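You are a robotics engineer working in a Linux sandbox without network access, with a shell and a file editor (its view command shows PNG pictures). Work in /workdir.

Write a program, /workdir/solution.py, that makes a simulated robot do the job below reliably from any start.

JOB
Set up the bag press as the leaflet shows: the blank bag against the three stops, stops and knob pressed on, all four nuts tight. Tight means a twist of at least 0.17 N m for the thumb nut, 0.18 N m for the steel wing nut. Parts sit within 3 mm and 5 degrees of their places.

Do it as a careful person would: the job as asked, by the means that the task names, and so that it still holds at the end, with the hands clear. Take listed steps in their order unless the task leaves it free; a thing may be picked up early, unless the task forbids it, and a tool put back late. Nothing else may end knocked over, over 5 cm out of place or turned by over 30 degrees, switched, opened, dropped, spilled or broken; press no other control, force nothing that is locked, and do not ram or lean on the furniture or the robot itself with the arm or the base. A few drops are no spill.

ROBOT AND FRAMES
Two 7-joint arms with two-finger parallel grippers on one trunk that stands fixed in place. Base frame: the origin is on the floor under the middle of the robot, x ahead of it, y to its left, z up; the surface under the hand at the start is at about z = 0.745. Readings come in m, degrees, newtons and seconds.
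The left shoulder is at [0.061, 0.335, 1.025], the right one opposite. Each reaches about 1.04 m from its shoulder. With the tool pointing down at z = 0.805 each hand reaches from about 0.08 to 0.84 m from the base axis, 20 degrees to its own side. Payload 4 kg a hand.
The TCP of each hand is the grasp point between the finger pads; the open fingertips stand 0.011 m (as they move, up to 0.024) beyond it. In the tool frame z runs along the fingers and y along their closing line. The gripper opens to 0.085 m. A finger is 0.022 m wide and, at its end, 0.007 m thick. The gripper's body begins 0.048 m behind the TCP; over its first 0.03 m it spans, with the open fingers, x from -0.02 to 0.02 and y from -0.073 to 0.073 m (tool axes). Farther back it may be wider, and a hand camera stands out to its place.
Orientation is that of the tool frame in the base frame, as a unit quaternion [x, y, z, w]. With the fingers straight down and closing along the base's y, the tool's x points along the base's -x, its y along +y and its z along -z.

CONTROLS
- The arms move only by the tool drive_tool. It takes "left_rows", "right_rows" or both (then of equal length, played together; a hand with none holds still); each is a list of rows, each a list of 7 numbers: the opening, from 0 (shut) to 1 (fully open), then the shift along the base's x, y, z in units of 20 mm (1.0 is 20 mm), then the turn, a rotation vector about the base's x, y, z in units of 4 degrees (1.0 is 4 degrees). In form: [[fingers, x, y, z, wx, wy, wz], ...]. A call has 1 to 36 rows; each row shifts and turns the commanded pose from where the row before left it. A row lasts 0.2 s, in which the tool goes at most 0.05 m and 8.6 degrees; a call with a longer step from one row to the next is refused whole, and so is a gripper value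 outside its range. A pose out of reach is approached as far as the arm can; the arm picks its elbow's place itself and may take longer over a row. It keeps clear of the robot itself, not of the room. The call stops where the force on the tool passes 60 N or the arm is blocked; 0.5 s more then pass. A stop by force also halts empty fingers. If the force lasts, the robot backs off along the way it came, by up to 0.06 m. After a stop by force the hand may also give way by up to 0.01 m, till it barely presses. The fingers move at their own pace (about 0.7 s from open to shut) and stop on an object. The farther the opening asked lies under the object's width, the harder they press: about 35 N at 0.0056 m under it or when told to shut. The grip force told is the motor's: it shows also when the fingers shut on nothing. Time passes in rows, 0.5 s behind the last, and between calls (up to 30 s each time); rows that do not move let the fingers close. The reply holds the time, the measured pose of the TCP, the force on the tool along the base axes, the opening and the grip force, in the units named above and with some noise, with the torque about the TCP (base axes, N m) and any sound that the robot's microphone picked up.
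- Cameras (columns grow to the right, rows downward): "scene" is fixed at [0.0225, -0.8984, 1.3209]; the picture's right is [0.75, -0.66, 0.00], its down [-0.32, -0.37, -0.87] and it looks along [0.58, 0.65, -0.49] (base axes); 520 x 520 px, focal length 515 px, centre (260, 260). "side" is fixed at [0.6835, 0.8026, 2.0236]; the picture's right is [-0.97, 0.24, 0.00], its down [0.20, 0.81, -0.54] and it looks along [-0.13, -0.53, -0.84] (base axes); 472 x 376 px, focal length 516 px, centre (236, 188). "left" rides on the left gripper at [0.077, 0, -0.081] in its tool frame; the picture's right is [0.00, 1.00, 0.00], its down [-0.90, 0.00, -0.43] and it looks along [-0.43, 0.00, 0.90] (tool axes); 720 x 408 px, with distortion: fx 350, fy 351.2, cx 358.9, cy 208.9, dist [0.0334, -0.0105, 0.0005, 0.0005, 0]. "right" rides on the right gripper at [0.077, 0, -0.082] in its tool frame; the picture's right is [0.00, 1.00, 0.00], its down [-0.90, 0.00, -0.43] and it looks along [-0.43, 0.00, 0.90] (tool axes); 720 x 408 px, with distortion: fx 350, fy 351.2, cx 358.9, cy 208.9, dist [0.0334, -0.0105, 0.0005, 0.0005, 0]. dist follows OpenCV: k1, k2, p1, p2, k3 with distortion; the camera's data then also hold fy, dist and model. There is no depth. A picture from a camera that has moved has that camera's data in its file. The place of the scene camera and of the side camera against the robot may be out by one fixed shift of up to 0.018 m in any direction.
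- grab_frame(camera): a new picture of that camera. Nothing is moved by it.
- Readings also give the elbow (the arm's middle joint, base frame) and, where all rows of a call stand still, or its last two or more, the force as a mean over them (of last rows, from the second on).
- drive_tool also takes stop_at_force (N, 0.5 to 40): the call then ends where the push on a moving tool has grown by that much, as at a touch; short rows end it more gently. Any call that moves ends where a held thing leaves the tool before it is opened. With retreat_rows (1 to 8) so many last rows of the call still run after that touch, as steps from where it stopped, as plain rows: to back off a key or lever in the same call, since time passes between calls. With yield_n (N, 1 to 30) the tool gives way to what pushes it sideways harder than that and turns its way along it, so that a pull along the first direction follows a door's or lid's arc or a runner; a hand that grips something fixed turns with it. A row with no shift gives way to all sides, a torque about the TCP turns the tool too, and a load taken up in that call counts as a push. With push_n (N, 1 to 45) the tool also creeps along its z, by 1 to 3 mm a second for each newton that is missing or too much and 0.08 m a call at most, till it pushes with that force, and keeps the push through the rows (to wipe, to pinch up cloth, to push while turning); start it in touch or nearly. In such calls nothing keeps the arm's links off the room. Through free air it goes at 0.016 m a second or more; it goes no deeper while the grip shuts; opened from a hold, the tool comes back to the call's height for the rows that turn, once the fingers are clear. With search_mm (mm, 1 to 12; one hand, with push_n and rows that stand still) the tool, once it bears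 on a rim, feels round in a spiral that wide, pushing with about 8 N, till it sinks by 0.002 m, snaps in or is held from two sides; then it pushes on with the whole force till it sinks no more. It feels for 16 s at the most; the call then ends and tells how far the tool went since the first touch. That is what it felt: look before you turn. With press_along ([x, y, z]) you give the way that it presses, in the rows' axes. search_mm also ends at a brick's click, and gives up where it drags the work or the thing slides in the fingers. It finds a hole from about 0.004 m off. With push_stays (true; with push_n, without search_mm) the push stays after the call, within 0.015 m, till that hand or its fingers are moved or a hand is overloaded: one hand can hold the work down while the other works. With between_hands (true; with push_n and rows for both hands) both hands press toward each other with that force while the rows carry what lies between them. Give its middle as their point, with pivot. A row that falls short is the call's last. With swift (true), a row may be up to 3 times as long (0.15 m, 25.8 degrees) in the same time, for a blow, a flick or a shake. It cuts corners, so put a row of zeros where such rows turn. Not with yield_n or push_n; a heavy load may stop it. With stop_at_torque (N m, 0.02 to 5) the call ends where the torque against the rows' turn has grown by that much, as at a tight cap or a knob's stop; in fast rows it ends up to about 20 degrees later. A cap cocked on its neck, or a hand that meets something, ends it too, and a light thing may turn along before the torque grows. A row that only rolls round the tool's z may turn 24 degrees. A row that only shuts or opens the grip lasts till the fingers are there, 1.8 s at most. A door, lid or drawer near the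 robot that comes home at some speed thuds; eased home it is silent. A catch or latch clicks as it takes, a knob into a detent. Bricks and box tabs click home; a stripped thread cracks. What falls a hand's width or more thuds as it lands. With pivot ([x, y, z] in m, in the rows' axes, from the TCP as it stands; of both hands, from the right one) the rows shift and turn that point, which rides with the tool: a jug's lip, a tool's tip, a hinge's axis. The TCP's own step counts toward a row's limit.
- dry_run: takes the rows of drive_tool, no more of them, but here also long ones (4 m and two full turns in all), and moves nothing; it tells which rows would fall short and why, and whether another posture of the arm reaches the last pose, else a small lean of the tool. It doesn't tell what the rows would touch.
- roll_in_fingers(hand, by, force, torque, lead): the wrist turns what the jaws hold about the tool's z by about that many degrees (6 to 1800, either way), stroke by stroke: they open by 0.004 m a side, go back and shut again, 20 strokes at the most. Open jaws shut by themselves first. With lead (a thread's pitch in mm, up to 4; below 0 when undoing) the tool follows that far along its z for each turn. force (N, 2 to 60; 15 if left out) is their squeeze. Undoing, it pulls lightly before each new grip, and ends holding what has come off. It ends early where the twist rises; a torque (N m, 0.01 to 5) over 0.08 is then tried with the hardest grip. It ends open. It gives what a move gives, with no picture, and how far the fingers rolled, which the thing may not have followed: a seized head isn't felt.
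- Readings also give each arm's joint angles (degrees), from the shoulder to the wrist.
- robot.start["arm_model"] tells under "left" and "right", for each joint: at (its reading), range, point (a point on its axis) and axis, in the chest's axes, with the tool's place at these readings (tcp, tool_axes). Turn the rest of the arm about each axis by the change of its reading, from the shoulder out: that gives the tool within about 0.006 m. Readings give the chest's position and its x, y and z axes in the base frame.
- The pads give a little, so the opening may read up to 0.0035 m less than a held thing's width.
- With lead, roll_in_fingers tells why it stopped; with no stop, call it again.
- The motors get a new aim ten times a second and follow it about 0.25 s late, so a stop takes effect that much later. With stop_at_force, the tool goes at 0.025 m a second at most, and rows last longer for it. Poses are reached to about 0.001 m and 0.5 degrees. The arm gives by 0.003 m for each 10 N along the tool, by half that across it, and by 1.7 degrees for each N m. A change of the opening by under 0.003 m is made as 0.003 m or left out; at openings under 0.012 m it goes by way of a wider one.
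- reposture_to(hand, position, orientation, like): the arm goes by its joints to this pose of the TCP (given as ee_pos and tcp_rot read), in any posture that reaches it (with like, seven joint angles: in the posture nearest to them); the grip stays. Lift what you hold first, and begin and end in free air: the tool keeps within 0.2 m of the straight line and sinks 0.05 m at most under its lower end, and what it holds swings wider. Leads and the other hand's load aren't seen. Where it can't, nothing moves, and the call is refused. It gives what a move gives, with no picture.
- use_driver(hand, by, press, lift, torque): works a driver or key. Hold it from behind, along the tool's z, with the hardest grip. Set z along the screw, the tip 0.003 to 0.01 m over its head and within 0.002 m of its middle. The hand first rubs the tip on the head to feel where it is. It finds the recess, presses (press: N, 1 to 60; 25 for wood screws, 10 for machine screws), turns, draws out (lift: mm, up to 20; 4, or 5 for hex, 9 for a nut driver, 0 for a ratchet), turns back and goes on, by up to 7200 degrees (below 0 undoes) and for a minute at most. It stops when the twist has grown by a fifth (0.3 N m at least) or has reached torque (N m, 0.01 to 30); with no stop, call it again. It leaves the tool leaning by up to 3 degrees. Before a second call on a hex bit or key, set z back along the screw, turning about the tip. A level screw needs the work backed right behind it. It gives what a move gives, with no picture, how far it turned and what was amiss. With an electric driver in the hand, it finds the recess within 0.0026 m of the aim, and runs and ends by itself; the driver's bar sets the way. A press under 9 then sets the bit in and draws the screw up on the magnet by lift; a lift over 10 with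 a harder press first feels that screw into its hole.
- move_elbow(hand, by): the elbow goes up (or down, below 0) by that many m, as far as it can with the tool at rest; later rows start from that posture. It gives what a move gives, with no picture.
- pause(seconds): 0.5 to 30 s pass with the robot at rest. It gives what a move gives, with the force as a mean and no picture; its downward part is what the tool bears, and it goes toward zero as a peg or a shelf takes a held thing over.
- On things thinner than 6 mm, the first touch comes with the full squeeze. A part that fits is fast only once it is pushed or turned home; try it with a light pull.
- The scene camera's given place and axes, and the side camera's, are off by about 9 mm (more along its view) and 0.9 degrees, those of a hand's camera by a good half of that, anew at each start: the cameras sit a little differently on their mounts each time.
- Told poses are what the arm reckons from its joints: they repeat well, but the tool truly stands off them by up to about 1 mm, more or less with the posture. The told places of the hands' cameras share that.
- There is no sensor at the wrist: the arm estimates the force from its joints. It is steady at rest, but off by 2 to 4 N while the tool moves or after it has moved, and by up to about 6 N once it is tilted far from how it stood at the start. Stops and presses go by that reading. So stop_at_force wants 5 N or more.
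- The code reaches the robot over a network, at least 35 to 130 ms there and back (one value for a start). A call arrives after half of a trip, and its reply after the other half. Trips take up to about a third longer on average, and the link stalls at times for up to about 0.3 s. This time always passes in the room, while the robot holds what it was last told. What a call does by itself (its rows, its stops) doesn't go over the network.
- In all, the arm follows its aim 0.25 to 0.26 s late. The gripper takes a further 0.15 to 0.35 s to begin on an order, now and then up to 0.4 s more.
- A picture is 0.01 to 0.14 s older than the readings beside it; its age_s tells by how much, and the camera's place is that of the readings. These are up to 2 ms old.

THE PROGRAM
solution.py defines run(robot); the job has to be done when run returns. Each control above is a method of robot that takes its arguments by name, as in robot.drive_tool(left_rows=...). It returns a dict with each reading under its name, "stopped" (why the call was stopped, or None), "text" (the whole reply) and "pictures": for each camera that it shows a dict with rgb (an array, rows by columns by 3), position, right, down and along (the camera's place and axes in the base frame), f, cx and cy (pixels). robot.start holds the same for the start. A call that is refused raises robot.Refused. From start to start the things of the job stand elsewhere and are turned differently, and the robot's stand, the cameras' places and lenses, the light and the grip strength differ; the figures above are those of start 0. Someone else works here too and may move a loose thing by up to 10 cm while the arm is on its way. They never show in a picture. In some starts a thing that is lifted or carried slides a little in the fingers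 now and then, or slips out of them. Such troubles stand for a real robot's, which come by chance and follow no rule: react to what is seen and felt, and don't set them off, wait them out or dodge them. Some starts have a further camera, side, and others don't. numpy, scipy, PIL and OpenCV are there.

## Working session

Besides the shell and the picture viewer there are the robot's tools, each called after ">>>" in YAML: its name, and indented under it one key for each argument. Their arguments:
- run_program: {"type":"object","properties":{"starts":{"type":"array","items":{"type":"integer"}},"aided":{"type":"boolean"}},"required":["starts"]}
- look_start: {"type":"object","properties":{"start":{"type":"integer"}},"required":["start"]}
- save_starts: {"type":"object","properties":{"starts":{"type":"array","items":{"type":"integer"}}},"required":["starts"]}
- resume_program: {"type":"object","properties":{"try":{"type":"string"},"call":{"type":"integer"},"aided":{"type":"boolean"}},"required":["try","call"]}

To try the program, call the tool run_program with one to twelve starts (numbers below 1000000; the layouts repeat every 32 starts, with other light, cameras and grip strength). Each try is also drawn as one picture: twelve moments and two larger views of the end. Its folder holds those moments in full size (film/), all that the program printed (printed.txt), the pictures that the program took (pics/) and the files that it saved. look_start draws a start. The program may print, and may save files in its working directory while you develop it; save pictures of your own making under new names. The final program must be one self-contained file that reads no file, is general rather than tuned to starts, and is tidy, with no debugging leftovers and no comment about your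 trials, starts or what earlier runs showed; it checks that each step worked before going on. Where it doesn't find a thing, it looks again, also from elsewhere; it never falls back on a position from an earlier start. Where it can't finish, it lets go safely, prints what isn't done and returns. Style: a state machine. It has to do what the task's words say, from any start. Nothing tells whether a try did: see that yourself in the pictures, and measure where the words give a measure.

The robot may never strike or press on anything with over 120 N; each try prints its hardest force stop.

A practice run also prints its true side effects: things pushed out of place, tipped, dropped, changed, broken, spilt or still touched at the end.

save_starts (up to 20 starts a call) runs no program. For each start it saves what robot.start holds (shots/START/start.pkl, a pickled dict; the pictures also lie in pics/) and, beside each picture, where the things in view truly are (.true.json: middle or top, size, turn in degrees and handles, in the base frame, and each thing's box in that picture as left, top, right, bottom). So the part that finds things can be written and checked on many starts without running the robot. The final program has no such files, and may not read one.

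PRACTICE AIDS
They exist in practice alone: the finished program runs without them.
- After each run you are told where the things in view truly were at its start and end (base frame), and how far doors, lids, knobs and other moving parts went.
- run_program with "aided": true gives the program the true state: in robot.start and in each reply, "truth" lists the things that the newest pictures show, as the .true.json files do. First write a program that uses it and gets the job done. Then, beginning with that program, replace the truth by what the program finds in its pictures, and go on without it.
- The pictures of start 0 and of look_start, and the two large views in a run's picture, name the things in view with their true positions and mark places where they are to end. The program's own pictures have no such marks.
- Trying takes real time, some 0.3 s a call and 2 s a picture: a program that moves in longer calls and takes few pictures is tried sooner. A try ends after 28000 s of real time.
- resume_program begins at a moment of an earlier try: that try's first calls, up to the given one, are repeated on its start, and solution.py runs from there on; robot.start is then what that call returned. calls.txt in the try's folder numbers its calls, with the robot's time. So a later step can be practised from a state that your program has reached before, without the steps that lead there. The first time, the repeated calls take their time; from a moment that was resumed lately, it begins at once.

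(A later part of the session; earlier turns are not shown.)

```bash
cd /workdir && cat src/a_geom.py src/b_shapes.py
```

```text
"""Sets up the bag press as its leaflet shows.

The program is a state machine.  Every state does one thing, checks the outcome
in the hand cameras' pictures or by touch, and names the state that follows.
Lengths are in metres and angles in degrees, unless a name says otherwise.
"""
import copy
import functools
import itertools

import cv2
import numpy as np
from scipy import fft, sparse
from scipy.sparse.csgraph import connected_components
from scipy.sparse.linalg import spsolve
from scipy.spatial import ConvexHull
from scipy.spatial.distance import cdist
from scipy.spatial.transform import Rotation

MM = 1e-3
X, Y, Z = np.eye(3)
MAT_THICKNESS, PLATE_THICKNESS = 9 * MM, 18 * MM
BENCH_LEVEL = 0.745
MAT_LEVEL = BENCH_LEVEL + MAT_THICKNESS
PLATE_LEVEL = MAT_LEVEL + PLATE_THICKNESS


# ---------------------------------------------------------------- poses

def unit(v):
    return v / np.maximum(np.linalg.norm(v, axis=-1, keepdims=True), 1e-12)


def turn(axis, degrees):
    return Rotation.from_rotvec(np.radians(degrees) * np.asarray(axis, float)).as_matrix()


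def rotation_vector(matrix):
    return Rotation.from_matrix(matrix).as_rotvec(degrees=True)


def wrap(degrees, period=360.0):
    return (degrees + period / 2) % period - period / 2


def heading(v):
    return float(np.degrees(np.arctan2(v[1], v[0])))


def angle_between(a, b):
    return float(np.degrees(np.arccos(np.clip(unit(a) @ unit(b), -1, 1))))


def ramp(value, low, high):
    return np.clip((value - low) / (high - low), 0, 1)


class Pose:
    """A rigid motion; `a @ b` chains two of them and `a(points)` maps points."""

    def __init__(self, p=(0, 0, 0), R=np.eye(3)):
        self.p, self.R = np.array(p, float), np.array(R, float)

    def __matmul__(self, other):
        return Pose(self(other.p), self.R @ other.R)

    def __call__(self, points):
        return np.asarray(points, float) @ self.R.T + self.p

    @property
    def inv(self):
        return Pose(-self.p @ self.R, self.R.T)

    @property
    def yaw(self):
        return heading(self.R[:, 0])

    @property
    def tilt(self):
        return angle_between(self.R[:, 2], Z)

    def shifted(self, by):
        return Pose(self.p + by, self.R)

    def raised(self, by):
        return self.shifted(by * Z)

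    def turned(self, R, about):
        return Pose(about + R @ (self.p - about), R @ self.R)


def placed(x=0.0, y=0.0, z=0.0, yaw=0.0):
    return Pose((x, y, z), turn(Z, yaw))


# ---------------------------------------------------------------- shapes

def box(x0, x1, y0, y1, z0, z1):
    return np.array(list(itertools.product((x0, x1), (y0, y1), (z0, z1))), float)


def lathe(profile, at=(0, 0), sides=24, axes=(0, 1, 2)):
    """Corners of a turned body; the profile lists (radius, height)."""
    a = (np.arange(sides) + 0.5) * 2 * np.pi / sides
    points = np.zeros((len(profile) * sides, 3))
    points[:, axes] = np.vstack([np.c_[at[0] + r * np.cos(a), at[1] + r * np.sin(a), np.full(sides, h)]
                                 for r, h in profile])
    return points


def slab(outline, y0, y1):
    """Corners of a plate whose outline is drawn in x and z."""
    return np.array([(x, y, z) for x, z in outline for y in (y0, y1)], float)


def disc(centre, normal, radius):
    return np.array(centre, float) * MM, np.array(normal, float), radius * MM


class Shape:
    """A union of convex pieces (corners in mm) with round marks, such as holes, on its faces."""

    def __init__(self, pieces, marks=(), step=1.5):
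        self.pieces = [np.asarray(p) * MM for p in pieces]
        self.marks = marks
        self.corners = np.vstack(self.pieces)
        self.centre = (self.corners.min(0) + self.corners.max(0)) / 2
        self.radius = np.linalg.norm(self.corners - self.centre, axis=1).max()
        self.boxes = np.array([np.c_[p.min(0), p.max(0)].ravel() for p in self.pieces])
        hulls = [ConvexHull(p) for p in self.pieces]
        self.planes = [np.unique(h.equations.round(7), axis=0) for h in hulls]
        rows = [row for h in hulls for row in self._creases(h, step * MM)]
        rows = np.array(rows)
        rows = rows[self._is_crease(rows[:, :3], rows[:, 3:6], rows[:, 6:9])]
        rings = [row for mark in marks for row in self._ring(*mark)]
        self.is_mark = np.arange(len(rows) + len(rings)) >= len(rows)
        rows = np.vstack([rows] + rings)
        self.points, self.tangents, self.n1, self.n2 = (rows[:, i:i + 3] for i in (0, 3, 6, 9))
        self.weights = rows[:, 12] / (step * MM)
        self.smooth = ((self.n1 * self.n2).sum(1) > np.cos(np.radians(35))) & ~self.is_mark

    @staticmethod
    def _creases(hull, step):
        for i, (face, neighbours) in enumerate(zip(hull.simplices, hull.neighbors)):
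            for k, j in enumerate(neighbours):
                n1, n2 = hull.equations[i, :3], hull.equations[j, :3]
                if j > i and n1 @ n2 < 0.9999:
                    a, b = hull.points[np.delete(face, k)]
                    length = np.linalg.norm(b - a)
                    count = max(1, round(length / step))
                    for s in (np.arange(count) + 0.5) / count:
                        yield np.r_[a + s * (b - a), (b - a) / length, n1, n2, length / count]

    def _is_crease(self, points, tangents, normals):
        """Drops edges that are buried, or are mere seams between two pieces."""
        across = np.cross(tangents, normals)
        filled = np.zeros(len(points))
        for a in np.radians(np.arange(7.5, 360, 15)):
            filled += self.contains(points + 0.1 * MM * (np.cos(a) * normals + np.sin(a) * across))
        owners = sum((points @ p[:, :3].T + p[:, 3]).max(1) < 0.02 * MM for p in self.planes)
        return (owners == 1) | ((filled != 12) & (filled != 24))

    @staticmethod
    def _ring(centre, normal, radius):
        u = unit(np.cross(normal, (0.6, 0.7, 0.4)))
        v = np.cross(normal, u)
        for a in np.arange(16) * np.pi / 8:
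            out = np.cos(a) * u + np.sin(a) * v
            yield np.r_[centre + radius * out, np.cross(normal, out), normal, normal, 1.5 * MM]

    def gaps(self, points):
        """About how far the points lie outside; below zero inside."""
        return np.min([(points @ p[:, :3].T + p[:, 3]).max(1) for p in self.planes], 0)

    def contains(self, points, margin=0.0):
        return self.gaps(points) < margin

    def hides(self, points, eye, margin=-0.05 * MM):
        """Which of the points this shape hides from the eye (both in its own frame)."""
        hidden = np.zeros(len(points), bool)
        for p in self.planes:
            here = points @ p[:, :3].T + p[:, 3] - margin
            rate = p[:, :3] @ eye + p[:, 3] - margin - here
            t = -here / np.where(np.abs(rate) < 1e-12, 1e-12, rate)
            enter = np.where(rate < 0, t, 0).max(1)
            leave = np.where(rate >= 0, t, 1).min(1)
            hidden |= np.maximum(enter, 0) < np.minimum(leave, 1)
        return hidden

    def visible(self, eye):
        """Indices of the edge points that show as edges from the eye."""
        sight = unit(eye - self.points)
        a, b = (sight * self.n1).sum(1), (sight * self.n2).sum(1)
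        shown = np.flatnonzero(np.where(self.smooth, a * b < 0, np.maximum(a, b) > np.where(self.is_mark, 0.3, 0.02)))
        return shown[~self.hides(self.points[shown], eye)]


# ---------------------------------------------------------------- pictures

class View:
    """A picture with its camera; `mount` corrects the camera's told place and `grey` its colour cast."""

    def __init__(self, picture, mount=Pose(), grey=np.ones(3)):
        axes = np.array([picture["right"], picture["down"], picture["along"]], float).T
        self.told = Pose(picture["position"], Rotation.from_matrix(axes).as_matrix())
        self.pose = self.told @ mount
        self.rgb = np.ascontiguousarray(picture["rgb"])
        self.focal = np.array([picture["f"], picture.get("fy", picture["f"])])
        self.middle = np.array([picture["cx"], picture["cy"]])
        self.dist = np.array(picture.get("dist", np.zeros(5)), float)
        self.size = np.array(self.rgb.shape[1::-1])
        self.smooth = cv2.GaussianBlur(self.rgb.astype(np.float32), (0, 0), 0.7)
        self.grey = grey
        self.blockers, self.surfaces, self.tones = [], [], {}

    def project(self, points):
        local = (np.asarray(points, float) - self.pose.p) @ self.pose.R
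        depth = np.maximum(local[..., 2], 1e-3)
        x, y = np.clip(local[..., 0] / depth, -2, 2), np.clip(local[..., 1] / depth, -2, 2)
        k1, k2, p1, p2, _ = self.dist
        r2 = np.minimum(x * x + y * y, 3)
        gain = 1 + k1 * r2 + k2 * r2 * r2
        return np.stack([x * gain + 2 * p1 * x * y + p2 * (r2 + 2 * x * x),
                         y * gain + 2 * p2 * x * y + p1 * (r2 + 2 * y * y)], -1) * self.focal + self.middle

    def normalised(self, pixels):
        K = np.array([[self.focal[0], 0, self.middle[0]], [0, self.focal[1], self.middle[1]], [0, 0, 1]])
        return cv2.undistortPoints(np.array(pixels, float).reshape(-1, 1, 2), K, self.dist).reshape(-1, 2)

    def on_level(self, pixels, z):
        n = self.normalised(pixels)
        rays = np.c_[n, np.ones(len(n))] @ self.pose.R.T
        return self.pose.p + rays * ((z - self.pose.p[2]) / np.minimum(rays[:, 2], -1e-3))[:, None]

    def within(self, pixels, border=3):
        return ((pixels > border) & (pixels < self.size - 1 - border)).all(-1)

    def among(self, things):
        """The same view, knowing that these things may stand in the way."""
        view = copy.copy(self)
        view.blockers = self.blockers + [(thing.shape, thing.pose, -0.3 * MM) for thing in things]
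        view.__dict__.pop("open_area", None)
        return view

    def hidden(self, points):
        hidden = np.zeros(len(points), bool)
        sight = unit(points - self.pose.p)
        for shape, pose, margin in self.blockers:
            offset = pose(shape.centre) - self.pose.p
            near = np.flatnonzero(offset @ offset - (sight @ offset) ** 2 < (shape.radius + MM) ** 2)
            if len(near):
                back = pose.inv
                hidden[near] |= shape.hides(back(points[near]), back(self.pose.p), margin)
        return hidden

    def sees(self, points, border=3):
        """Which points lie in the picture and behind none of the known things in the way."""
        return self.within(self.project(points), border) & ~self.hidden(points)

    def coarse_points(self, z):
        """Where the rays through every fourth pixel meet this level."""
        grid = np.stack(np.meshgrid(*(np.arange(1.5, n, 4) for n in self.size)), -1)
        return self.on_level(grid.reshape(-1, 2), z), grid.shape[:2]

    def open_area(self):
        """The pixels in which no known thing covers the bench."""
        points, shape = self.coarse_points(BENCH_LEVEL + 0.01)
        covered = cv2.dilate(self.hidden(points).reshape(shape).astype(np.uint8), np.ones((3, 3), np.uint8))
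        return 1 - cv2.resize(covered, tuple(self.size), interpolation=cv2.INTER_NEAREST)

    def sample(self, pixels, image=None):
        pixels = pixels.astype(np.float32)
        return cv2.remap(self.smooth if image is None else image, pixels[..., 0], pixels[..., 1],
                         cv2.INTER_LINEAR, borderMode=cv2.BORDER_REPLICATE)

    def surroundings(self):
        """The colour of the bare surface round each pixel: a median over the surface that the pixel shows."""
        small = cv2.resize(self.rgb, tuple(self.size // 4), interpolation=cv2.INTER_AREA)
        surface = np.zeros(small.shape[:2], int)
        for number, thing in enumerate(self.surfaces, 1):
            points = thing.pose.inv(self.coarse_points(thing.pose.p[2] - 0.1 * MM)[0])
            surface[thing.shape.contains(points).reshape(surface.shape)] = number
        neutral = (np.indices(surface.shape).sum(0) % 2 * 255).astype(np.uint8)[..., None]
        around = small.copy()
        for number in np.unique(surface):
            counted = (surface == number) & (self.open_area[::4, ::4] > 0)
            around[surface == number] = cv2.medianBlur(np.where(counted[..., None], small, neutral), 31)[surface == number]
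        return cv2.resize(around, tuple(self.size), interpolation=cv2.INTER_NEAREST)

    def likeness(self, tone):
        """How much each pixel looks like this colour, from 0 to 1."""
        if not self.tones:
            r, g, b = (self.smooth / self.grey + 6).astype(np.float32).transpose(2, 0, 1)
            top, low = np.maximum(np.maximum(r, g), b), np.minimum(np.minimum(r, g), b)
            around = (self.surroundings() / self.grey + 6).astype(np.float32)
            lift = top / around.max(2)
            plain = ramp(low / top, 0.74, 0.86)
            paler = ramp(low / top - around.min(2) / around.max(2), 0.08, 0.18)
            white = plain * np.maximum(ramp(lift, 1.06, 1.22), paler * ramp(lift, 0.7, 0.9))
            shade = (r + g + b) / around.sum(2)
            black = ramp(low / top, 0.62, 0.76) * np.maximum(ramp(shade, 0.82, 0.66), paler * ramp(shade, 1.05, 0.9))
            self.tones.update(
                yellow=ramp((np.minimum(r, g) - b) / top, 0.3, 0.42),
                orange=ramp((r - b) / r, 0.58, 0.7) * ramp((r - g) / r, 0.2, 0.3) * ramp((g - b) / r, 0.1, 0.2),
                red=ramp((r - g) / r, 0.27, 0.38) * ramp((g - b) / r, 0.2, 0.1),
                green=ramp((g - r) / g, 0.08, 0.18),
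                blue=ramp((b - r) / b, 0.16, 0.3) * ramp((b - g) / b, 0.02, 0.1),
                wood=ramp((r - b) / r, 0.12, 0.24) * ramp((r - g) / r, 0.02, 0.08),
                steel=np.maximum(np.maximum(white, plain * paler), 0.6 * black), black=black, white=white, plain=plain)
        return self.tones[tone]

    def silhouette(self, shape, pose, origin, size):
        mask = np.zeros((size, size), np.float32)
        for piece in shape.pieces:
            pixels = np.round((self.project(pose(piece)) - origin) * 8).astype(np.int32)
            cv2.fillConvexPoly(mask, cv2.convexHull(pixels), 1, cv2.LINE_8, 3)
        return mask


# ---------------------------------------------------------------- fitting shapes to edges

EDGE_CONTRAST = 0.06


def shown_edges(view, shape, pose):
    """The shape's visible edge points: indices, places, pixels and normals in the picture."""
    index = shape.visible(pose.inv(view.pose.p))
    index = index[view.sees(pose(shape.points[index]))]
    points = pose(shape.points[index])
    pixels = view.project(points)
    along = unit(view.project(points + 0.1 * MM * shape.tangents[index] @ pose.R.T) - pixels)
    return index, points, pixels, along[:, ::-1] * (1, -1)


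def edge_offsets(view, pixels, normals, reach):
    """Looks across each expected edge: how far off the real one lies, and its contrast."""
    steps = np.arange(-reach - 1.5, reach + 1.6, 0.5)
    line = pixels[:, None] + steps[:, None] * normals[:, None]
    along = (normals[:, ::-1] * (1, -1))[:, None]
    profile = sum(view.sample(line + k * along) for k in (-1, 0, 1)) / 3
    slope = np.linalg.norm(profile[:, 2:] - profile[:, :-2], axis=2) / np.sqrt(3)
    slope /= profile.mean((1, 2))[:, None] + 20
    steps = steps[2:-2]
    before, mid, after = slope[:, :-2], slope[:, 1:-1], slope[:, 2:]
    merit = mid / (mid + EDGE_CONTRAST) * np.exp(-0.5 * (steps / reach) ** 2) * ((mid >= before) & (mid > after))
    row, best = np.arange(len(mid)), merit.argmax(1)
    before, mid, after = before[row, best], mid[row, best], after[row, best]
    fine = 0.25 * (after - before) / np.maximum(2 * mid - before - after, 1e-6)
    return steps[best] + np.clip(fine, -0.25, 0.25), mid * (merit[row, best] > 0)


def edge_support(views, shape, pose):
    """How much of the shape's edges the pictures bear out, and how much of them they should show."""
    good = total = 0.0
    for view in views:
        index, _, pixels, normals = shown_edges(view, shape, pose)
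        if len(index):
            offset, contrast = edge_offsets(view, pixels, normals, 2)
            merit = contrast ** 2 / (contrast ** 2 + (0.5 * EDGE_CONTRAST) ** 2) * np.exp(-0.5 * (offset / 0.8) ** 2)
            good += merit @ shape.weights[index]
            total += shape.weights[index].sum()
    return good, total


def edge_score(views, shape, pose):
    good, total = edge_support(views, shape, pose)
    return good / (total + 3)


def fit(views, shape, pose, slack, reaches=(6, 4, 3, 2, 2), axes=np.eye(3), anchor=None):
    """Moves the shape onto the edges in the pictures.

    `slack` tells how far it may stray from the anchor: mm along the three axes, degrees about them.
    """
    anchor = anchor or pose
    stiffness = 1 / (np.array(slack, float) * np.r_[[MM] * 3, [np.pi / 180] * 3]) ** 2
    for reach in reaches:
        centre = pose(shape.centre)
        rates, offsets, weights = [], [], []
        for view in views:
            index, points, pixels, normals = shown_edges(view, shape, pose)
            if len(index):
                offset, contrast = edge_offsets(view, pixels, normals, reach)
                rate = np.stack([((view.project(points + 1e-5 * a) - pixels) * normals).sum(1) for a in np.eye(3)], 1) / 1e-5
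                rates.append(np.c_[rate @ axes, np.cross(points - centre, rate) @ axes])
                offsets.append(offset)
                weights.append(shape.weights[index] * contrast ** 2 / (contrast ** 2 + EDGE_CONTRAST ** 2))
        if not rates:
            break
        J, offset, weight = np.vstack(rates), np.concatenate(offsets), np.concatenate(weights)
        strayed = np.r_[(centre - anchor(shape.centre)) @ axes, np.radians(rotation_vector(pose.R @ anchor.R.T)) @ axes]
        step = np.zeros(6)
        for scale in reach * np.array([0.7, 0.4, 0.25, 0.25]):
            w = weight / (1 + ((offset - J @ step) / scale) ** 2) ** 2
            step = np.linalg.solve(J.T @ (J * w[:, None]) + np.diag(stiffness), J.T @ (w * offset) - stiffness * strayed)
        pose = pose.turned(Rotation.from_rotvec(axes @ step[3:]).as_matrix(), centre).shifted(axes @ step[:3])
    return pose


# ---------------------------------------------------------------- the things, measured in mm

def pin(x, y, radius, top, foot=0.0):
    return lathe([(radius, foot), (radius, top - 2.2), (radius - 1.2, top)], (x, y), 16)


def trough(length, width, height, inner_length, inner_width, y=0.0):
    a, b, c, d = length / 2, width / 2, inner_length / 2, inner_width / 2
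    return [box(-a, a, y - b, y - d, 0, height), box(-a, a, y + d, y + b, 0, height),
            box(-a, -c, y - d, y + d, 0, height), box(c, a, y - d, y + d, 0, height)]


def bores(places, bottom, top, radius):
    return [disc((x, y, z), normal, radius) for x, y in places for z, normal in ((top, Z), (bottom, -Z))]


# The plate's frame lies in the middle of its top: x to the robot's right, y away from the robot.
STOP_PINS = [(-135, 1.3), (-122, -68.2), (122, -68.2)]
REST_PLACES = [(-83, -103.7), (83, -103.7)]
HINGE_STUDS = [(-118, 122.5), (118, 122.5)]
SLOT_Y = -138
PLATE_PINS = ([pin(x, y, 3, 9) for x, y in STOP_PINS]
              + [pin(x + dx, y, 2.5, 14) for x, y in REST_PLACES for dx in (-8, 8)]
              + [pin(x, y + dy, 2.9, top) for x, y in HINGE_STUDS for dy, top in ((0, 40), (17, 28))])
PLATE_BODY = [box(-146, 146, -150.4, 150.4, -18, 0)] + trough(126, 22, 18, 114, 8.6, SLOT_Y)
PLATE_SHAPE = Shape(PLATE_BODY, step=3)
PINS_SHAPE = Shape(PLATE_PINS, step=2)

WING = [(6, 3.9), (14.5, 8.6), (19.7, 18), (17, 23), (10, 21), (5.7, 12)]
BAR_STUDS = [(-55, 8), (55, 8)]
BAR_PINS = [pin(x, y, 2.9, 44, 22) for x, y in BAR_STUDS]
SCREEN_PINS = [pin(0, -85, 3, 29, 20)]

STOP_SHAPE = Shape([lathe([(8.9, 0), (8.9, 17.8)])], [disc((0, 0, 0), -Z, 3)])
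REST_SHAPE = Shape([box(-16, 16, -8, 8, 0, 22), box(-16, 16, 8, 25, 0, 3)], bores([(-8, 0), (8, 0)], 0, 22, 2.8))
BLOCK_SHAPE = Shape([box(-12, 12, -11.5, 25.5, 0, 21), box(-12, 12, -20.7, -11.5, 0, 10),
                     box(-12, 12, -30.5, -20.7, 0, 21)], bores([(0, 0), (0, 17)], 0, 21, 3.3))
KEEPER_SHAPE = Shape([box(-12, 12, -31, 25, 0, 9)], bores([(0, 0), (0, 17)], 0, 9, 3.3))
THUMB_NUT_SHAPE = Shape([lathe([(11.8, 5.2), (11.8, 16)]), lathe([(6, 0), (6, 5.2)])], bores([(0, 0)], 0, 16, 3.1))
JAW_SHAPE = Shape([box(-12, 12, -26, 14, 0, 8.3), box(-12, 12, 8.6, 14, -8.3, 0)], bores([(0, 0)], 0, 8.3, 3.3))
WING_NUT_SHAPE = Shape([lathe([(7.5, 0), (7.5, 12)]), slab(WING, -1.7, 1.7), slab([(-x, z) for x, z in WING], -1.7, 1.7)],
                       bores([(0, 0)], 0, 12, 3))
KNOB_SHAPE = Shape([lathe([(10, 12), (12, 14), (12, 23.7), (11.3, 25.3), (9.7, 26)]), lathe([(7, 0), (7, 12)])],
                   [disc((0, 0, 0), -Z, 3)])
BAR_SHAPE = Shape([box(-105, 105, 0, 16, 0, 22), box(-105, 105, -20, 0, 0, 3), box(-105, -101, -20, 0, 3, 12),
                   box(101, 105, -20, 0, 3, 12), lathe([(3, -129), (3, 129)], (8.3, 13.8), 16, (1, 2, 0))] + BAR_PINS, step=2.5)
SCREEN_SHAPE = Shape(trough(200, 190, 20, 160, 150) + [box(-80, 80, -75, 75, 0, 0.5)] + SCREEN_PINS, step=3)
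SQUEEGEE_SHAPE = Shape([box(-55, 55, -8.6, 8.6, 26, 65.6), box(-56, 56, -3, 3, 0, 26)], step=2.5)
BAG_SHAPE = Shape([box(-145, 110, -57.5, 57.5, 0, 1), box(123, 145, -57.5, 57.5, 0, 1),
                   box(110, 123, -57.5, -27, 0, 1), box(110, 123, 27, 57.5, 0, 1)], step=3)
HOLDER_SHAPE = Shape(trough(128, 22, 17, 116, 8.4), step=2.5)
BAG_STAND_SHAPE = Shape([box(-70, 70, -10.6, 10.6, 0, 21)], step=2.5)
MAT_SHAPE = Shape([box(-468.5, 468.5, -282.5, 282.5, -9, 0)], step=8)
LEAFLET_SHAPE = Shape([np.array([(x, y + dy, z) for x in (-210, 210) for y, z in ((0, 3), (148, 259)) for dy in (0, 1)])], step=6)
EASEL_SHAPE = Shape([np.array([(x, y, z) for x in (-210, 210) for y, z in ((-2, 0), (148, 260), (200, 260), (200, 0))])], step=6)

# The hand, in the tool's frame.
DOWN = np.diag([1.0, -1.0, -1.0])
FULL_OPENING = 0.085
CAMERA_PLACE = np.array([0.077, 0, -0.081])
SHOULDER = np.array([0.061, 0.335, 1.025])
UPPER_ARM, FOREARM, WRIST_BEHIND = 0.42, 0.3143, 0.3095
PALM = [(-19, 19, -42, 42, -100, -47), (-38, 38, -38, 38, -330, -98), (35, 101, -15, 15, -122, -80),
        (-55, -30, -15, 15, -122, -80), (35, 83, -50, 50, -165, -139), (-55, 55, -55, 55, -365, -255)]


def fingertip(opening):
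    """How far the fingertips stand beyond the TCP."""
    return (np.sqrt(57.2 ** 2 - (opening / MM / 2 - 6.5) ** 2) - 33.0) * MM


def hand_boxes(opening, least=None):
    """Boxes (x0, x1, y0, y1, z0, z1) round the hand as it shuts from this opening to the least: fingers first."""
    least = opening if least is None else least
    f, g, tip = least / MM / 2, opening / MM / 2, fingertip(least) / MM
    half = [(-7.5, 7.5, f, g + 6.5, tip - 38, tip), (-11, 11, f, g + 6.5, tip - 38, tip - 2),
            (-10, 10, g + 6.5, g + 13.5, tip - 38, tip - 6.5), (-19, 19, f - 2, g + 34, -100, tip - 36),
            (-14, 14, 0, max(68, g + 34), -100, tip - 62)]
    mirrored = [[b, (b[0], b[1], -b[3], -b[2], b[4], b[5])] for b in half]
    return np.array([b for pair in mirrored for b in pair] + PALM) * MM


def box_corners(boxes):
    return boxes[:, list(itertools.product((0, 1), (2, 3), (4, 5)))].reshape(-1, 3)


def box_gaps(points, boxes):
    """How far each point lies outside the nearest box."""
    points = points[..., None, :]
    outside = np.maximum(np.maximum(boxes[:, 0::2] - points, points - boxes[:, 1::2]), 0)
    return np.sqrt((outside * outside).sum(-1).min(-1))


@functools.cache
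def pad_shape(opening_mm):
    """Both finger pads: a carrier with a layer of rubber on it."""
    g, tip = opening_mm / 2, fingertip(opening_mm * MM) / MM
    edge = [(6.35 + 4.65 * np.cos(a), tip - 4.65 + 4.65 * np.sin(a)) for a in np.linspace(0, np.pi / 2, 5)] + [(11, tip - 37.1)]
    edge += [(-x, z) for x, z in edge]
    return Shape([slab(edge, side * (g + inner), side * (g + outer))
                  for side in (1, -1) for inner, outer in ((0.1, 1.45), (1.65, 6.65))])


@functools.cache
def finger_shape(opening_mm):
    """All of the fingers that the hand's own camera can see."""
    boxes = hand_boxes(opening_mm * MM)[4:8] / MM
    return Shape([p / MM for p in pad_shape(opening_mm).pieces] + [box(*b) for b in boxes], step=20)
```

```bash
cd /workdir && cat src/b_things.py src/c_arm.py src/d_calib.py
```

```text
# ---------------------------------------------------------------- kinds of things

ROUND = [placed(yaw=yaw) for yaw in range(0, 360, 15)]
TWO_WAYS = [Pose(), placed(yaw=180)]


class Kind:
    """A kind of thing: its shape, its pieces' colours, and the motions that leave it the same.

    A pinch is a way to grip it: the middle between the pads, the closing line, the width (mm) and a cost.
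    """

    def __init__(self, name, shape, tones, pinches=(), same=(Pose(),), count=1):
        self.name, self.shape, self.pinches, self.same, self.count = name, shape, pinches, same, count
        self.tone = tones[0]
        self.spots = [(tone, *self._face_spots(piece))
                      for tone, piece in zip(itertools.chain(tones, itertools.repeat(tones[-1])), shape.pieces) if tone]

    def _face_spots(self, piece):
        """Points spread over a piece's bare faces, with their normals."""
        hull, random = ConvexHull(piece), np.random.default_rng(0)
        a, b, c = piece[hull.simplices].transpose(1, 0, 2)
        area = np.linalg.norm(np.cross(b - a, c - a), axis=1)
        face = random.choice(len(area), int(np.clip(area.sum() / (8 * MM) ** 2, 6, 80)), p=area / area.sum())
        points = np.einsum("nk,nkd->nd", random.dirichlet((1, 1, 1), len(face)), piece[hull.simplices[face]])
        normals = hull.equations[face, :3]
        bare = ~self.shape.contains(points + 0.2 * MM * normals)
        for centre, _, radius in self.shape.marks:
            bare &= np.linalg.norm(points - centre, axis=1) > radius + MM
        return points[bare], normals[bare]

    def lying(self, downs, apart):
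        """It on the level z = 0 with its middle over the origin, once for each distinct one of its own directions down."""
        found = []
        for down in downs:
            if all(angle_between(same.R @ down, -pose.R[2]) > apart for same in self.same for pose in found):
                R = Rotation.align_vectors([-Z], [down])[0].as_matrix()
                found.append(Pose(np.r_[-(R @ self.shape.centre)[:2], -(self.shape.corners @ R[2]).min()], R))
        return found

    def restings(self):
        """The ways in which it stays lying on a level surface; upright comes first."""
        low, high = self.shape.corners.min(0), self.shape.corners.max(0)
        inside = low + (high - low) * np.random.default_rng(0).random((4000, 3))
        corners = self.shape.corners - inside[self.shape.contains(inside)].mean(0)
        downs = []
        for *down, height in sorted(np.unique(ConvexHull(corners).equations.round(6), axis=0), key=lambda plane: plane[2]):
            foot = self.lying([np.array(down)], 0)[0].R @ corners[corners @ down + height > -0.05 * MM].T
            if ConvexHull(foot[:2].T, qhull_options="QJ").equations[:, 2].max() < 0.03 * height:
                downs.append(np.array(down))
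        return self.lying(downs, 9)

    def grasps(self):
        return Grasps(self)

    def leanings(self):
        """All the other ways in which it may lie when something props it up."""
        return self.lying(unit(np.random.default_rng(0).normal(size=(300, 3))), 24)


class Grasps:
    """All poses of the tool, in a thing's frame, at which the fingers shut on one of its pinches."""

    def __init__(self, kind):
        found = []
        for middle, axis, width, cost in kind.pinches:
            across = Z if axis[2] == 0 else np.cross(axis, X)
            for side, angle, depth in itertools.product((1, -1), range(0, 360, 5), (0, 2.5, 5, 8, 11)):
                along = turn(axis, angle) @ -across
                R = np.c_[np.cross(side * axis, along), side * axis, along]
                p = np.array(middle) * MM + (depth * MM - fingertip(width * MM)) * along
                if box_gaps((kind.shape.points[::2] - p) @ R, hand_boxes((width + 4) * MM)).min() > 1.2 * MM:
                    found.append((p, R, width * MM, cost + 1.2 * ((depth - 9) / 9) ** 2))
        self.p, self.R, self.width, self.cost = map(np.array, zip(*found))

    def __getitem__(self, index):
        return Pose(self.p[index], self.R[index])

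    def at(self, poses):
        """The tool's places and rotations, by grasp and by pose of the thing."""
        p, R = np.array([pose.p for pose in poses]), np.array([pose.R for pose in poses])
        return p + np.einsum("sij,gj->gsi", R, self.p), R @ self.R[:, None]


class Thing:
    def __init__(self, kind, pose, rating=0.0):
        self.kind, self.shape, self.pose, self.rating = kind, kind.shape, pose, rating
        self.seated = False
        self.evidence = 0.0

    @property
    def place(self):
        return self.pose(self.shape.centre)


PLATE = Kind("plate", PLATE_SHAPE, ["green", "wood"])
PINS = Kind("plate's pins", PINS_SHAPE, [None])
MAT = Kind("mat", MAT_SHAPE, ["plain"])
LEAFLET = Kind("leaflet", LEAFLET_SHAPE, ["plain"])
EASEL = Kind("leaflet's easel", EASEL_SHAPE, [None])
HOLDER = Kind("holder", HOLDER_SHAPE, ["wood"])
BAG_STAND = Kind("bag's stand", BAG_STAND_SHAPE, ["wood"])
STOP = Kind("stop", STOP_SHAPE, ["yellow"], [((0, 0, 10), X, 17.8, 0)], ROUND, 3)
REST = Kind("rest", REST_SHAPE, ["white"], [((0, 0, 13), X, 32, 0), ((0, 0, 13), Y, 16, 0.2), ((0, 0, 11), Z, 22, 0.5)], count=2)
BLOCK = Kind("hinge block", BLOCK_SHAPE, ["blue"],
             [((0, 6, 12), X, 24, 0), ((0, -2.5, 12), Y, 56, 0.6), ((0, 7, 10.5), Z, 21, 0.5)], count=2)
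BAR = Kind("hinge bar", BAR_SHAPE, ["plain"], [((0, 8, 14), Y, 16, 0), ((0, 8, 11), Z, 22, 0.5)])
KEEPER = Kind("keeper", KEEPER_SHAPE, ["black"],
              [((0, 7, 4.5), X, 24, 0), ((0, -12, 4.5), X, 24, 0.5), ((0, -3, 4.5), Y, 56, 0.6), ((0, -3, 4.5), Z, 9, 0.5)],
              [Pose(), Pose((0, 0, 9 * MM), turn(Y, 180))], 2)
THUMB_NUT = Kind("thumb nut", THUMB_NUT_SHAPE, ["yellow"], [((0, 0, 10.6), X, 23.4, 0)], ROUND, 2)
BAG = Kind("bag", BAG_SHAPE, ["plain"], [((x, 47, 0.5), turn(X, skew) @ Z, 4, abs(x) / 150 + abs(skew) / 4)
                                         for x in (-80, -40, 0, 40) for skew in (0, 4, 8)])
SCREEN = Kind("screen", SCREEN_SHAPE, ["wood"] * 4 + ["green", None],
              [((-90, 0, 12), X, 20, 0), ((90, 0, 12), X, 20, 0), ((0, 85, 12), Y, 20, 0.3)])
JAW = Kind("jaw", JAW_SHAPE, ["red"], [((0, -2, 4.2), X, 24, 0), ((0, -6, 4.2), Y, 40, 0.6), ((0, -10, 4.2), Z, 8.3, 0.5)], count=2)
WING_NUT = Kind("wing nut", WING_NUT_SHAPE, ["steel"], [((0, 0, 8), Y, 15, 0), ((0, 0, 17), X, 39.4, 1)], TWO_WAYS, 2)
KNOB = Kind("knob", KNOB_SHAPE, ["black"], [((0, 0, 19), X, 24, 0)], ROUND)
SQUEEGEE = Kind("squeegee", SQUEEGEE_SHAPE, ["wood", "orange"],
                [((0, 0, 55), Y, 17.2, 0), ((40, 0, 50), Y, 17.2, 0.7), ((25, 0, 32.8), Z, 65.6, 0.5)], TWO_WAYS)
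SMALL_KINDS = [STOP, REST, BLOCK, KEEPER, THUMB_NUT, JAW, WING_NUT, KNOB]


# ---------------------------------------------------------------- the arms

def tool_rotation(yaw, lean=(0, 0, 0)):
    """The tool pointing down with its camera toward the yaw, then leant by a level rotation vector."""
    return Rotation.from_rotvec(lean, degrees=True).as_matrix() @ turn(Z, yaw) @ DOWN


def yaw_and_lean(R):
    lean = unit(np.cross(-Z, R[:, 2])) * angle_between(-Z, R[:, 2])
    return heading(Rotation.from_rotvec(lean, degrees=True).inv().apply(R[:, 0])), lean


def distance(a, b):
    """One figure for how far two poses lie apart: a degree counts as a millimetre."""
    return np.linalg.norm(a.p - b.p) + np.linalg.norm(rotation_vector(a.R @ b.R.T)) * MM


class Arm:
    """One arm with its gripper and its camera."""

    def __init__(self, robot, side):
        self.robot, self.side = robot, side
        self.outward = -Y if side == "right" else Y
        self.shoulder = SHOULDER * (1, self.outward[1], 1)
        self.read(robot.start)
        self.aim, self.yaw = self.pose, yaw_and_lean(self.pose.R)[0]
        self.asked_opening = self.opening
        self.told_camera = self.pose.inv @ View(robot.start["pictures"][side]).told
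        self.mount, self.grey = Pose(), np.ones(3)

    def read(self, reply):
        def value(name):
            return np.array(reply[f"{self.side}_{name}"], float)

        self.reply = reply
        self.pose = Pose(value("ee_pos"), Rotation.from_quat(value("tcp_rot")).as_matrix())
        self.opening, self.force = float(value("opening")), value("contact_force")

    def posture(self, p, R):
        """With the elbow upright: the wrist's distance from the shoulder, and its twist, bend and winding."""
        def signed(a, b, about):
            return np.degrees(np.arctan2((np.cross(a, b) * about).sum(-1), (a * b).sum(-1)))

        along = R[..., 2]
        reach = p - WRIST_BEHIND * along - self.shoulder
        span = np.linalg.norm(reach, axis=-1, keepdims=True)
        elbow_axis = unit(np.cross(Z, reach))
        cosine = np.clip((span ** 2 + FOREARM ** 2 - UPPER_ARM ** 2) / (2 * span * FOREARM), -1, 1)
        forearm = (cosine * reach - np.sqrt(1 - cosine ** 2) * np.cross(reach, elbow_axis)) / span
        hinge = unit(np.cross(forearm, along))
        return span[..., 0], signed(elbow_axis, hinge, forearm), signed(forearm, along, hinge), signed(hinge, -R[..., 1], -along)

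    def strain(self, p, R):
        """How awkward these poses are for the arm: 0 where it is at ease, infinite out of its reach."""
        span, twist, bend, wind = self.posture(p, R)
        strain = (ramp(span, 0.7, 0.726) + ramp(span, 0.3, 0.255) + 2 * ramp(bend, 22, 8) + ramp(bend, 100, 112)
                  + ramp(np.abs(twist), 60, 115) + 0.3 * ramp(np.abs(wind), 90, 155) + 2 * ramp(np.abs(wind), 155, 180))
        return np.where((span > 0.255) & (span < 0.726) & (bend < 112) & (np.abs(twist) < 115), strain, np.inf)

    def winding(self, pose, yaw):
        """How far the wrist is wound at this pose with this unwrapped yaw."""
        plain = yaw - heading(pose.p - WRIST_BEHIND * pose.R[:, 2] - self.shoulder)
        return plain + np.clip(wrap(self.posture(pose.p, pose.R)[3] - plain), -60, 60)

    def course(self, waypoints, pace=0.045, swing=8.0):
        """Poses from the aim through the waypoints, a row apart, each with its unwrapped yaw."""
        here, yaw = self.aim, self.yaw
        steps = []
        for there in waypoints:
            lean = yaw_and_lean(here.R)[1]
            new_yaw, new_lean = yaw_and_lean(there.R)
            new_yaw = yaw + wrap(new_yaw - yaw)
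            if np.linalg.norm(there.p - here.p) > 0.1 or abs(new_yaw - yaw) > 20:
                new_yaw -= 360 * round(self.winding(there, new_yaw) / 360)
            sweep = abs(new_yaw - yaw) + np.linalg.norm(new_lean - lean)
            count = int(np.ceil(max(np.linalg.norm(there.p - here.p) / pace, sweep / swing, 1e-6)))
            for s in np.arange(1, count + 1) / count:
                part_yaw = yaw + s * (new_yaw - yaw)
                steps.append((Pose(here.p + s * (there.p - here.p), tool_rotation(part_yaw, lean + s * (new_lean - lean))), part_yaw))
            here, yaw = there, new_yaw
        return steps

    def rows(self, poses):
        return [[float(np.clip(self.asked_opening / FULL_OPENING, 0, 1)), *((b.p - a.p) / 0.02).tolist(),
                 *(rotation_vector(b.R @ a.R.T) / 4).tolist()] for a, b in zip([self.aim] + poses, poses)]

    def drive(self, rows, **options):
        self.read(self.robot.drive_tool(**{f"{self.side}_rows": rows}, **options))
        return self.reply["stopped"]

    def take_pose_as_aim(self):
        """After a call that ended elsewhere than planned: the last joint tells which way the wrist is wound."""
        self.aim, self.yaw = self.pose, yaw_and_lean(self.pose.R)[0]
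        self.yaw += 360 * round((self.reply[f"{self.side}_joint angles"][6] - self.winding(self.pose, self.yaw)) / 360)

    def move(self, *waypoints, opening=None, pace=0.045, swing=8.0, **options):
        """Goes through the waypoints; tells whether it got there without a stop."""
        if opening is not None:
            self.asked_opening = opening
        steps = self.course(waypoints, pace, swing)
        for first in range(0, len(steps), 36):
            chunk = steps[first:first + 36]
            if self.drive(self.rows([pose for pose, _ in chunk]), **options):
                self.take_pose_as_aim()
                return False
            self.aim, self.yaw = chunk[-1]
        miss = distance(self.aim, self.pose)
        if miss > 4 * MM:
            self.take_pose_as_aim()
        return miss < 4 * MM

    def set_opening(self, opening):
        self.asked_opening = opening
        self.drive(self.rows([self.aim]))

    def unwind(self):
        """From free air, goes by its joints to an easy posture high over the bench."""
        home = Pose(self.shoulder + (0.36, 0, 0.09), DOWN)
        self.read(self.robot.reposture_to(hand=self.side, position=home.p.tolist(), like=[0, 15, 0, 85, 0, 80, 0],
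                                          orientation=Rotation.from_matrix(home.R).as_quat().tolist()))
        self.aim, self.yaw = home, 0.0

    def picture(self):
        return self.robot.grab_frame(camera=self.side)["pictures"][self.side]

    def view(self, picture, opening=None):
        view = View(picture, self.mount, self.grey)
        view.hand = view.told @ self.told_camera.inv
        view.blockers = [(finger_shape(round((opening or self.opening) / MM)), view.hand, 0.6 * MM)]
        return view

    def look(self):
        return self.view(self.picture())


# ---------------------------------------------------------------- calibrating a hand camera

class Chart:
    """A level patch of the room, seen from straight above: rows run along x, columns along y."""

    def __init__(self, low, high, z, cell):
        self.low, self.high, self.z, self.cell = np.array(low[:2], float), np.array(high[:2], float), z, cell
        self.shape = tuple(np.ceil((self.high - self.low) / cell).astype(int))

    def points(self, cells):
        """From (column, row) to the room."""
        cells = np.asarray(cells, float)
        return np.concatenate([self.low + cells[..., ::-1] * self.cell, np.full(cells.shape[:-1] + (1,), self.z)], -1)

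    def grid(self):
        return self.points(np.stack(np.meshgrid(np.arange(self.shape[1]), np.arange(self.shape[0])), -1))

    def pixels(self, view):
        """Each cell's place in the picture, and whether the picture shows it."""
        coarse = view.project(self.points(np.stack(np.meshgrid(*(np.arange(0, n + 8, 8) for n in self.shape[::-1])), -1)))
        columns, rows = np.meshgrid(*(np.arange(n, dtype=np.float32) / 8 for n in self.shape[::-1]))
        pixels = cv2.remap(coarse.astype(np.float32), columns, rows, cv2.INTER_LINEAR)
        return pixels, (view.sample(pixels, view.open_area) > 0) & view.within(pixels)

    def draw(self, view):
        pixels, covered = self.pixels(view)
        return view.sample(pixels, view.rgb), covered


def mount_by_pads(arm, pictures, shifts):
    """The camera's mount as the open finger pads tell it; they alone stay sharp in the mean picture."""
    mean = dict(pictures[0], rgb=np.mean([p["rgb"] for p in pictures], 0),
                position=np.zeros(3), right=X, down=Y, along=Z)
    views, shape = [View(mean)], pad_shape(round(arm.opening / MM, 1))
    expected = (arm.told_camera @ arm.mount).inv
    tries = [fit(views, shape, expected.shifted(np.array(shift) * (MM, MM, 1.5 * MM)), (8, 8, 12, 0.01, 0.01, 0.01), (12, 8, 5, 3, 2, 2))
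             for shift in itertools.product(shifts, repeat=3)]
    pads = max(tries, key=lambda pose: edge_score(views, shape, pose))
    return arm.told_camera.inv @ pads.inv, edge_score(views, shape, pads)


def feature_tracks(views, level):
    """Spots that show in several pictures: for each sighting its picture, its spot and its pixel."""
    found = []
    for view in views:
        reach = view.on_level([(0, 0), (719, 0), (160, 300), (560, 300)], level)
        chart = Chart(np.maximum(reach.min(0), view.pose.p - 0.35), np.minimum(reach.max(0), view.pose.p + 0.35), level, 0.7 * MM)
        image, covered = chart.draw(view)
        inner = cv2.erode(covered.astype(np.uint8), np.ones((15, 15), np.uint8))
        keys, looks = cv2.SIFT_create(1200, contrastThreshold=0.008).detectAndCompute(cv2.cvtColor(image, cv2.COLOR_RGB2GRAY), inner)
        keep = [i for i, key in enumerate(keys) if 2.5 < key.size < 20]
        found.append((chart.points(np.reshape([keys[i].pt for i in keep], (-1, 2))), looks[keep] if keep else np.zeros((0, 128))))
    links = []
    starts = np.cumsum([0] + [len(places) for places, _ in found])
    for (i, (places, looks)), (j, (others, other_looks)) in itertools.combinations(enumerate(found), 2):
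        if min(len(places), len(others)) > 1:
            unlike = cdist(looks, other_looks) + 1e4 * (cdist(places, others) > 0.02)
            best, second = np.partition(unlike, 1, axis=1)[:, :2].T
            links += [(starts[i] + a, starts[j] + unlike[a].argmin()) for a in np.flatnonzero((best < 170) & (best < 0.7 * second))]
    links = np.reshape(links, (-1, 2)).astype(int)
    graph = sparse.coo_matrix((np.ones(len(links)), links.T), shape=(starts[-1],) * 2)
    spot = connected_components(graph, directed=False)[1]
    picture = np.repeat(np.arange(len(views)), np.diff(starts))
    count = np.bincount(spot)
    distinct = np.bincount(np.unique(np.c_[spot, picture], axis=0)[:, 0])
    keep = ((count > 1) & (count == distinct))[spot]
    places = np.vstack([places for places, _ in found])
    return picture[keep], np.unique(spot[keep], return_inverse=True)[1], places[keep]


def adjust_mount(views, mount, pivot):
    """Bundle adjustment: turns the mount about the pivot (camera's frame) till the pictures agree on level surfaces."""
    picture, spot, places = feature_tracks(views, MAT_LEVEL)
    if len(spot) < 30:
        return mount
    seen = np.vstack([v.normalised(v.project(places[picture == i])) for i, v in enumerate(views) if (picture == i).any()])
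    origins = np.array([(v.told @ mount).p for v in views])[picture]
    rotations = np.array([(v.told @ mount).R for v in views])[picture]
    spots = np.stack([np.bincount(spot, places[:, k]) for k in range(3)], 1) / np.bincount(spot)[:, None]
    first_spot = 3 + 6 * len(views)
    columns = np.c_[np.tile(np.arange(3), (len(spot), 1)), 3 + 6 * picture[:, None] + np.arange(6),
                    first_spot + 3 * spot[:, None] + np.arange(3)]
    heights = first_spot + 2 + 3 * np.arange(len(spots))
    spread = np.r_[[0.007] * 3, np.tile([0.4 * MM] * 3 + [0.0006] * 3, len(views)), np.full(spots.size, 0.02)]

    def misses(u):
        local = np.einsum("nij,ni->nj", rotations, spots[spot] + u[:, 9:] - origins - u[:, 3:6])
        local = Rotation.from_rotvec(-u[:, :3]).apply(Rotation.from_rotvec(-u[:, 6:9]).apply(local) - pivot) + pivot
        return ((local[:, :2] / local[:, 2:] - seen) * views[0].focal).ravel()

    x = np.zeros(len(spread))
    for scale in (10, 6, 4, 2, 1, 0.7, 0.5, 0.5, 0.5):
        miss = misses(x[columns])
        slopes = np.stack([(misses(x[columns] + 1e-6 * e) - miss) / 1e-6 for e in np.eye(12)], 1)
        J = sparse.csr_matrix((slopes.ravel(), (np.repeat(np.arange(len(miss)), 12), np.repeat(columns, 2, 0).ravel())),
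                              (len(miss), len(x)))
        error = np.linalg.norm(miss.reshape(-1, 2), axis=1)
        weight = np.repeat(1 / (1 + (error / scale) ** 2) ** 2, 2) / 0.3 ** 2
        stiffness, strayed = spread ** -2.0, x.copy()
        if scale <= 2:
            above = (spots[:, 2] + x[heights])[:, None] - (BENCH_LEVEL, MAT_LEVEL, PLATE_LEVEL)
            strayed[heights] = above[np.arange(len(above)), np.abs(above).argmin(1)]
            stiffness[heights] += (MM * (1 + (strayed[heights] / (2.5 * MM * scale)) ** 2)) ** -2
        x -= spsolve((J.T @ sparse.diags(weight) @ J + sparse.diags(stiffness)).tocsc(), J.T @ (weight * miss) + stiffness * strayed)
    return mount @ Pose().turned(Rotation.from_rotvec(x[:3]).as_matrix(), pivot)


def calibrate(arm, pictures):
    """Finds where the camera truly sits on the hand; tells whether the pads were made out."""
    for shifts in ((-10, -5, 0, 5, 10), (-3, 0, 3), (-6, -1.5, 1.5, 6)):
        arm.mount, score = mount_by_pads(arm, pictures, shifts)
        if score > 0.7:
            break
    pivot = (arm.told_camera @ arm.mount).inv(np.zeros(3))
    arm.mount = adjust_mount([arm.view(p) for p in pictures], arm.mount, pivot)
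    arm.mount, score = mount_by_pads(arm, pictures, [0])
    return score > 0.4
```

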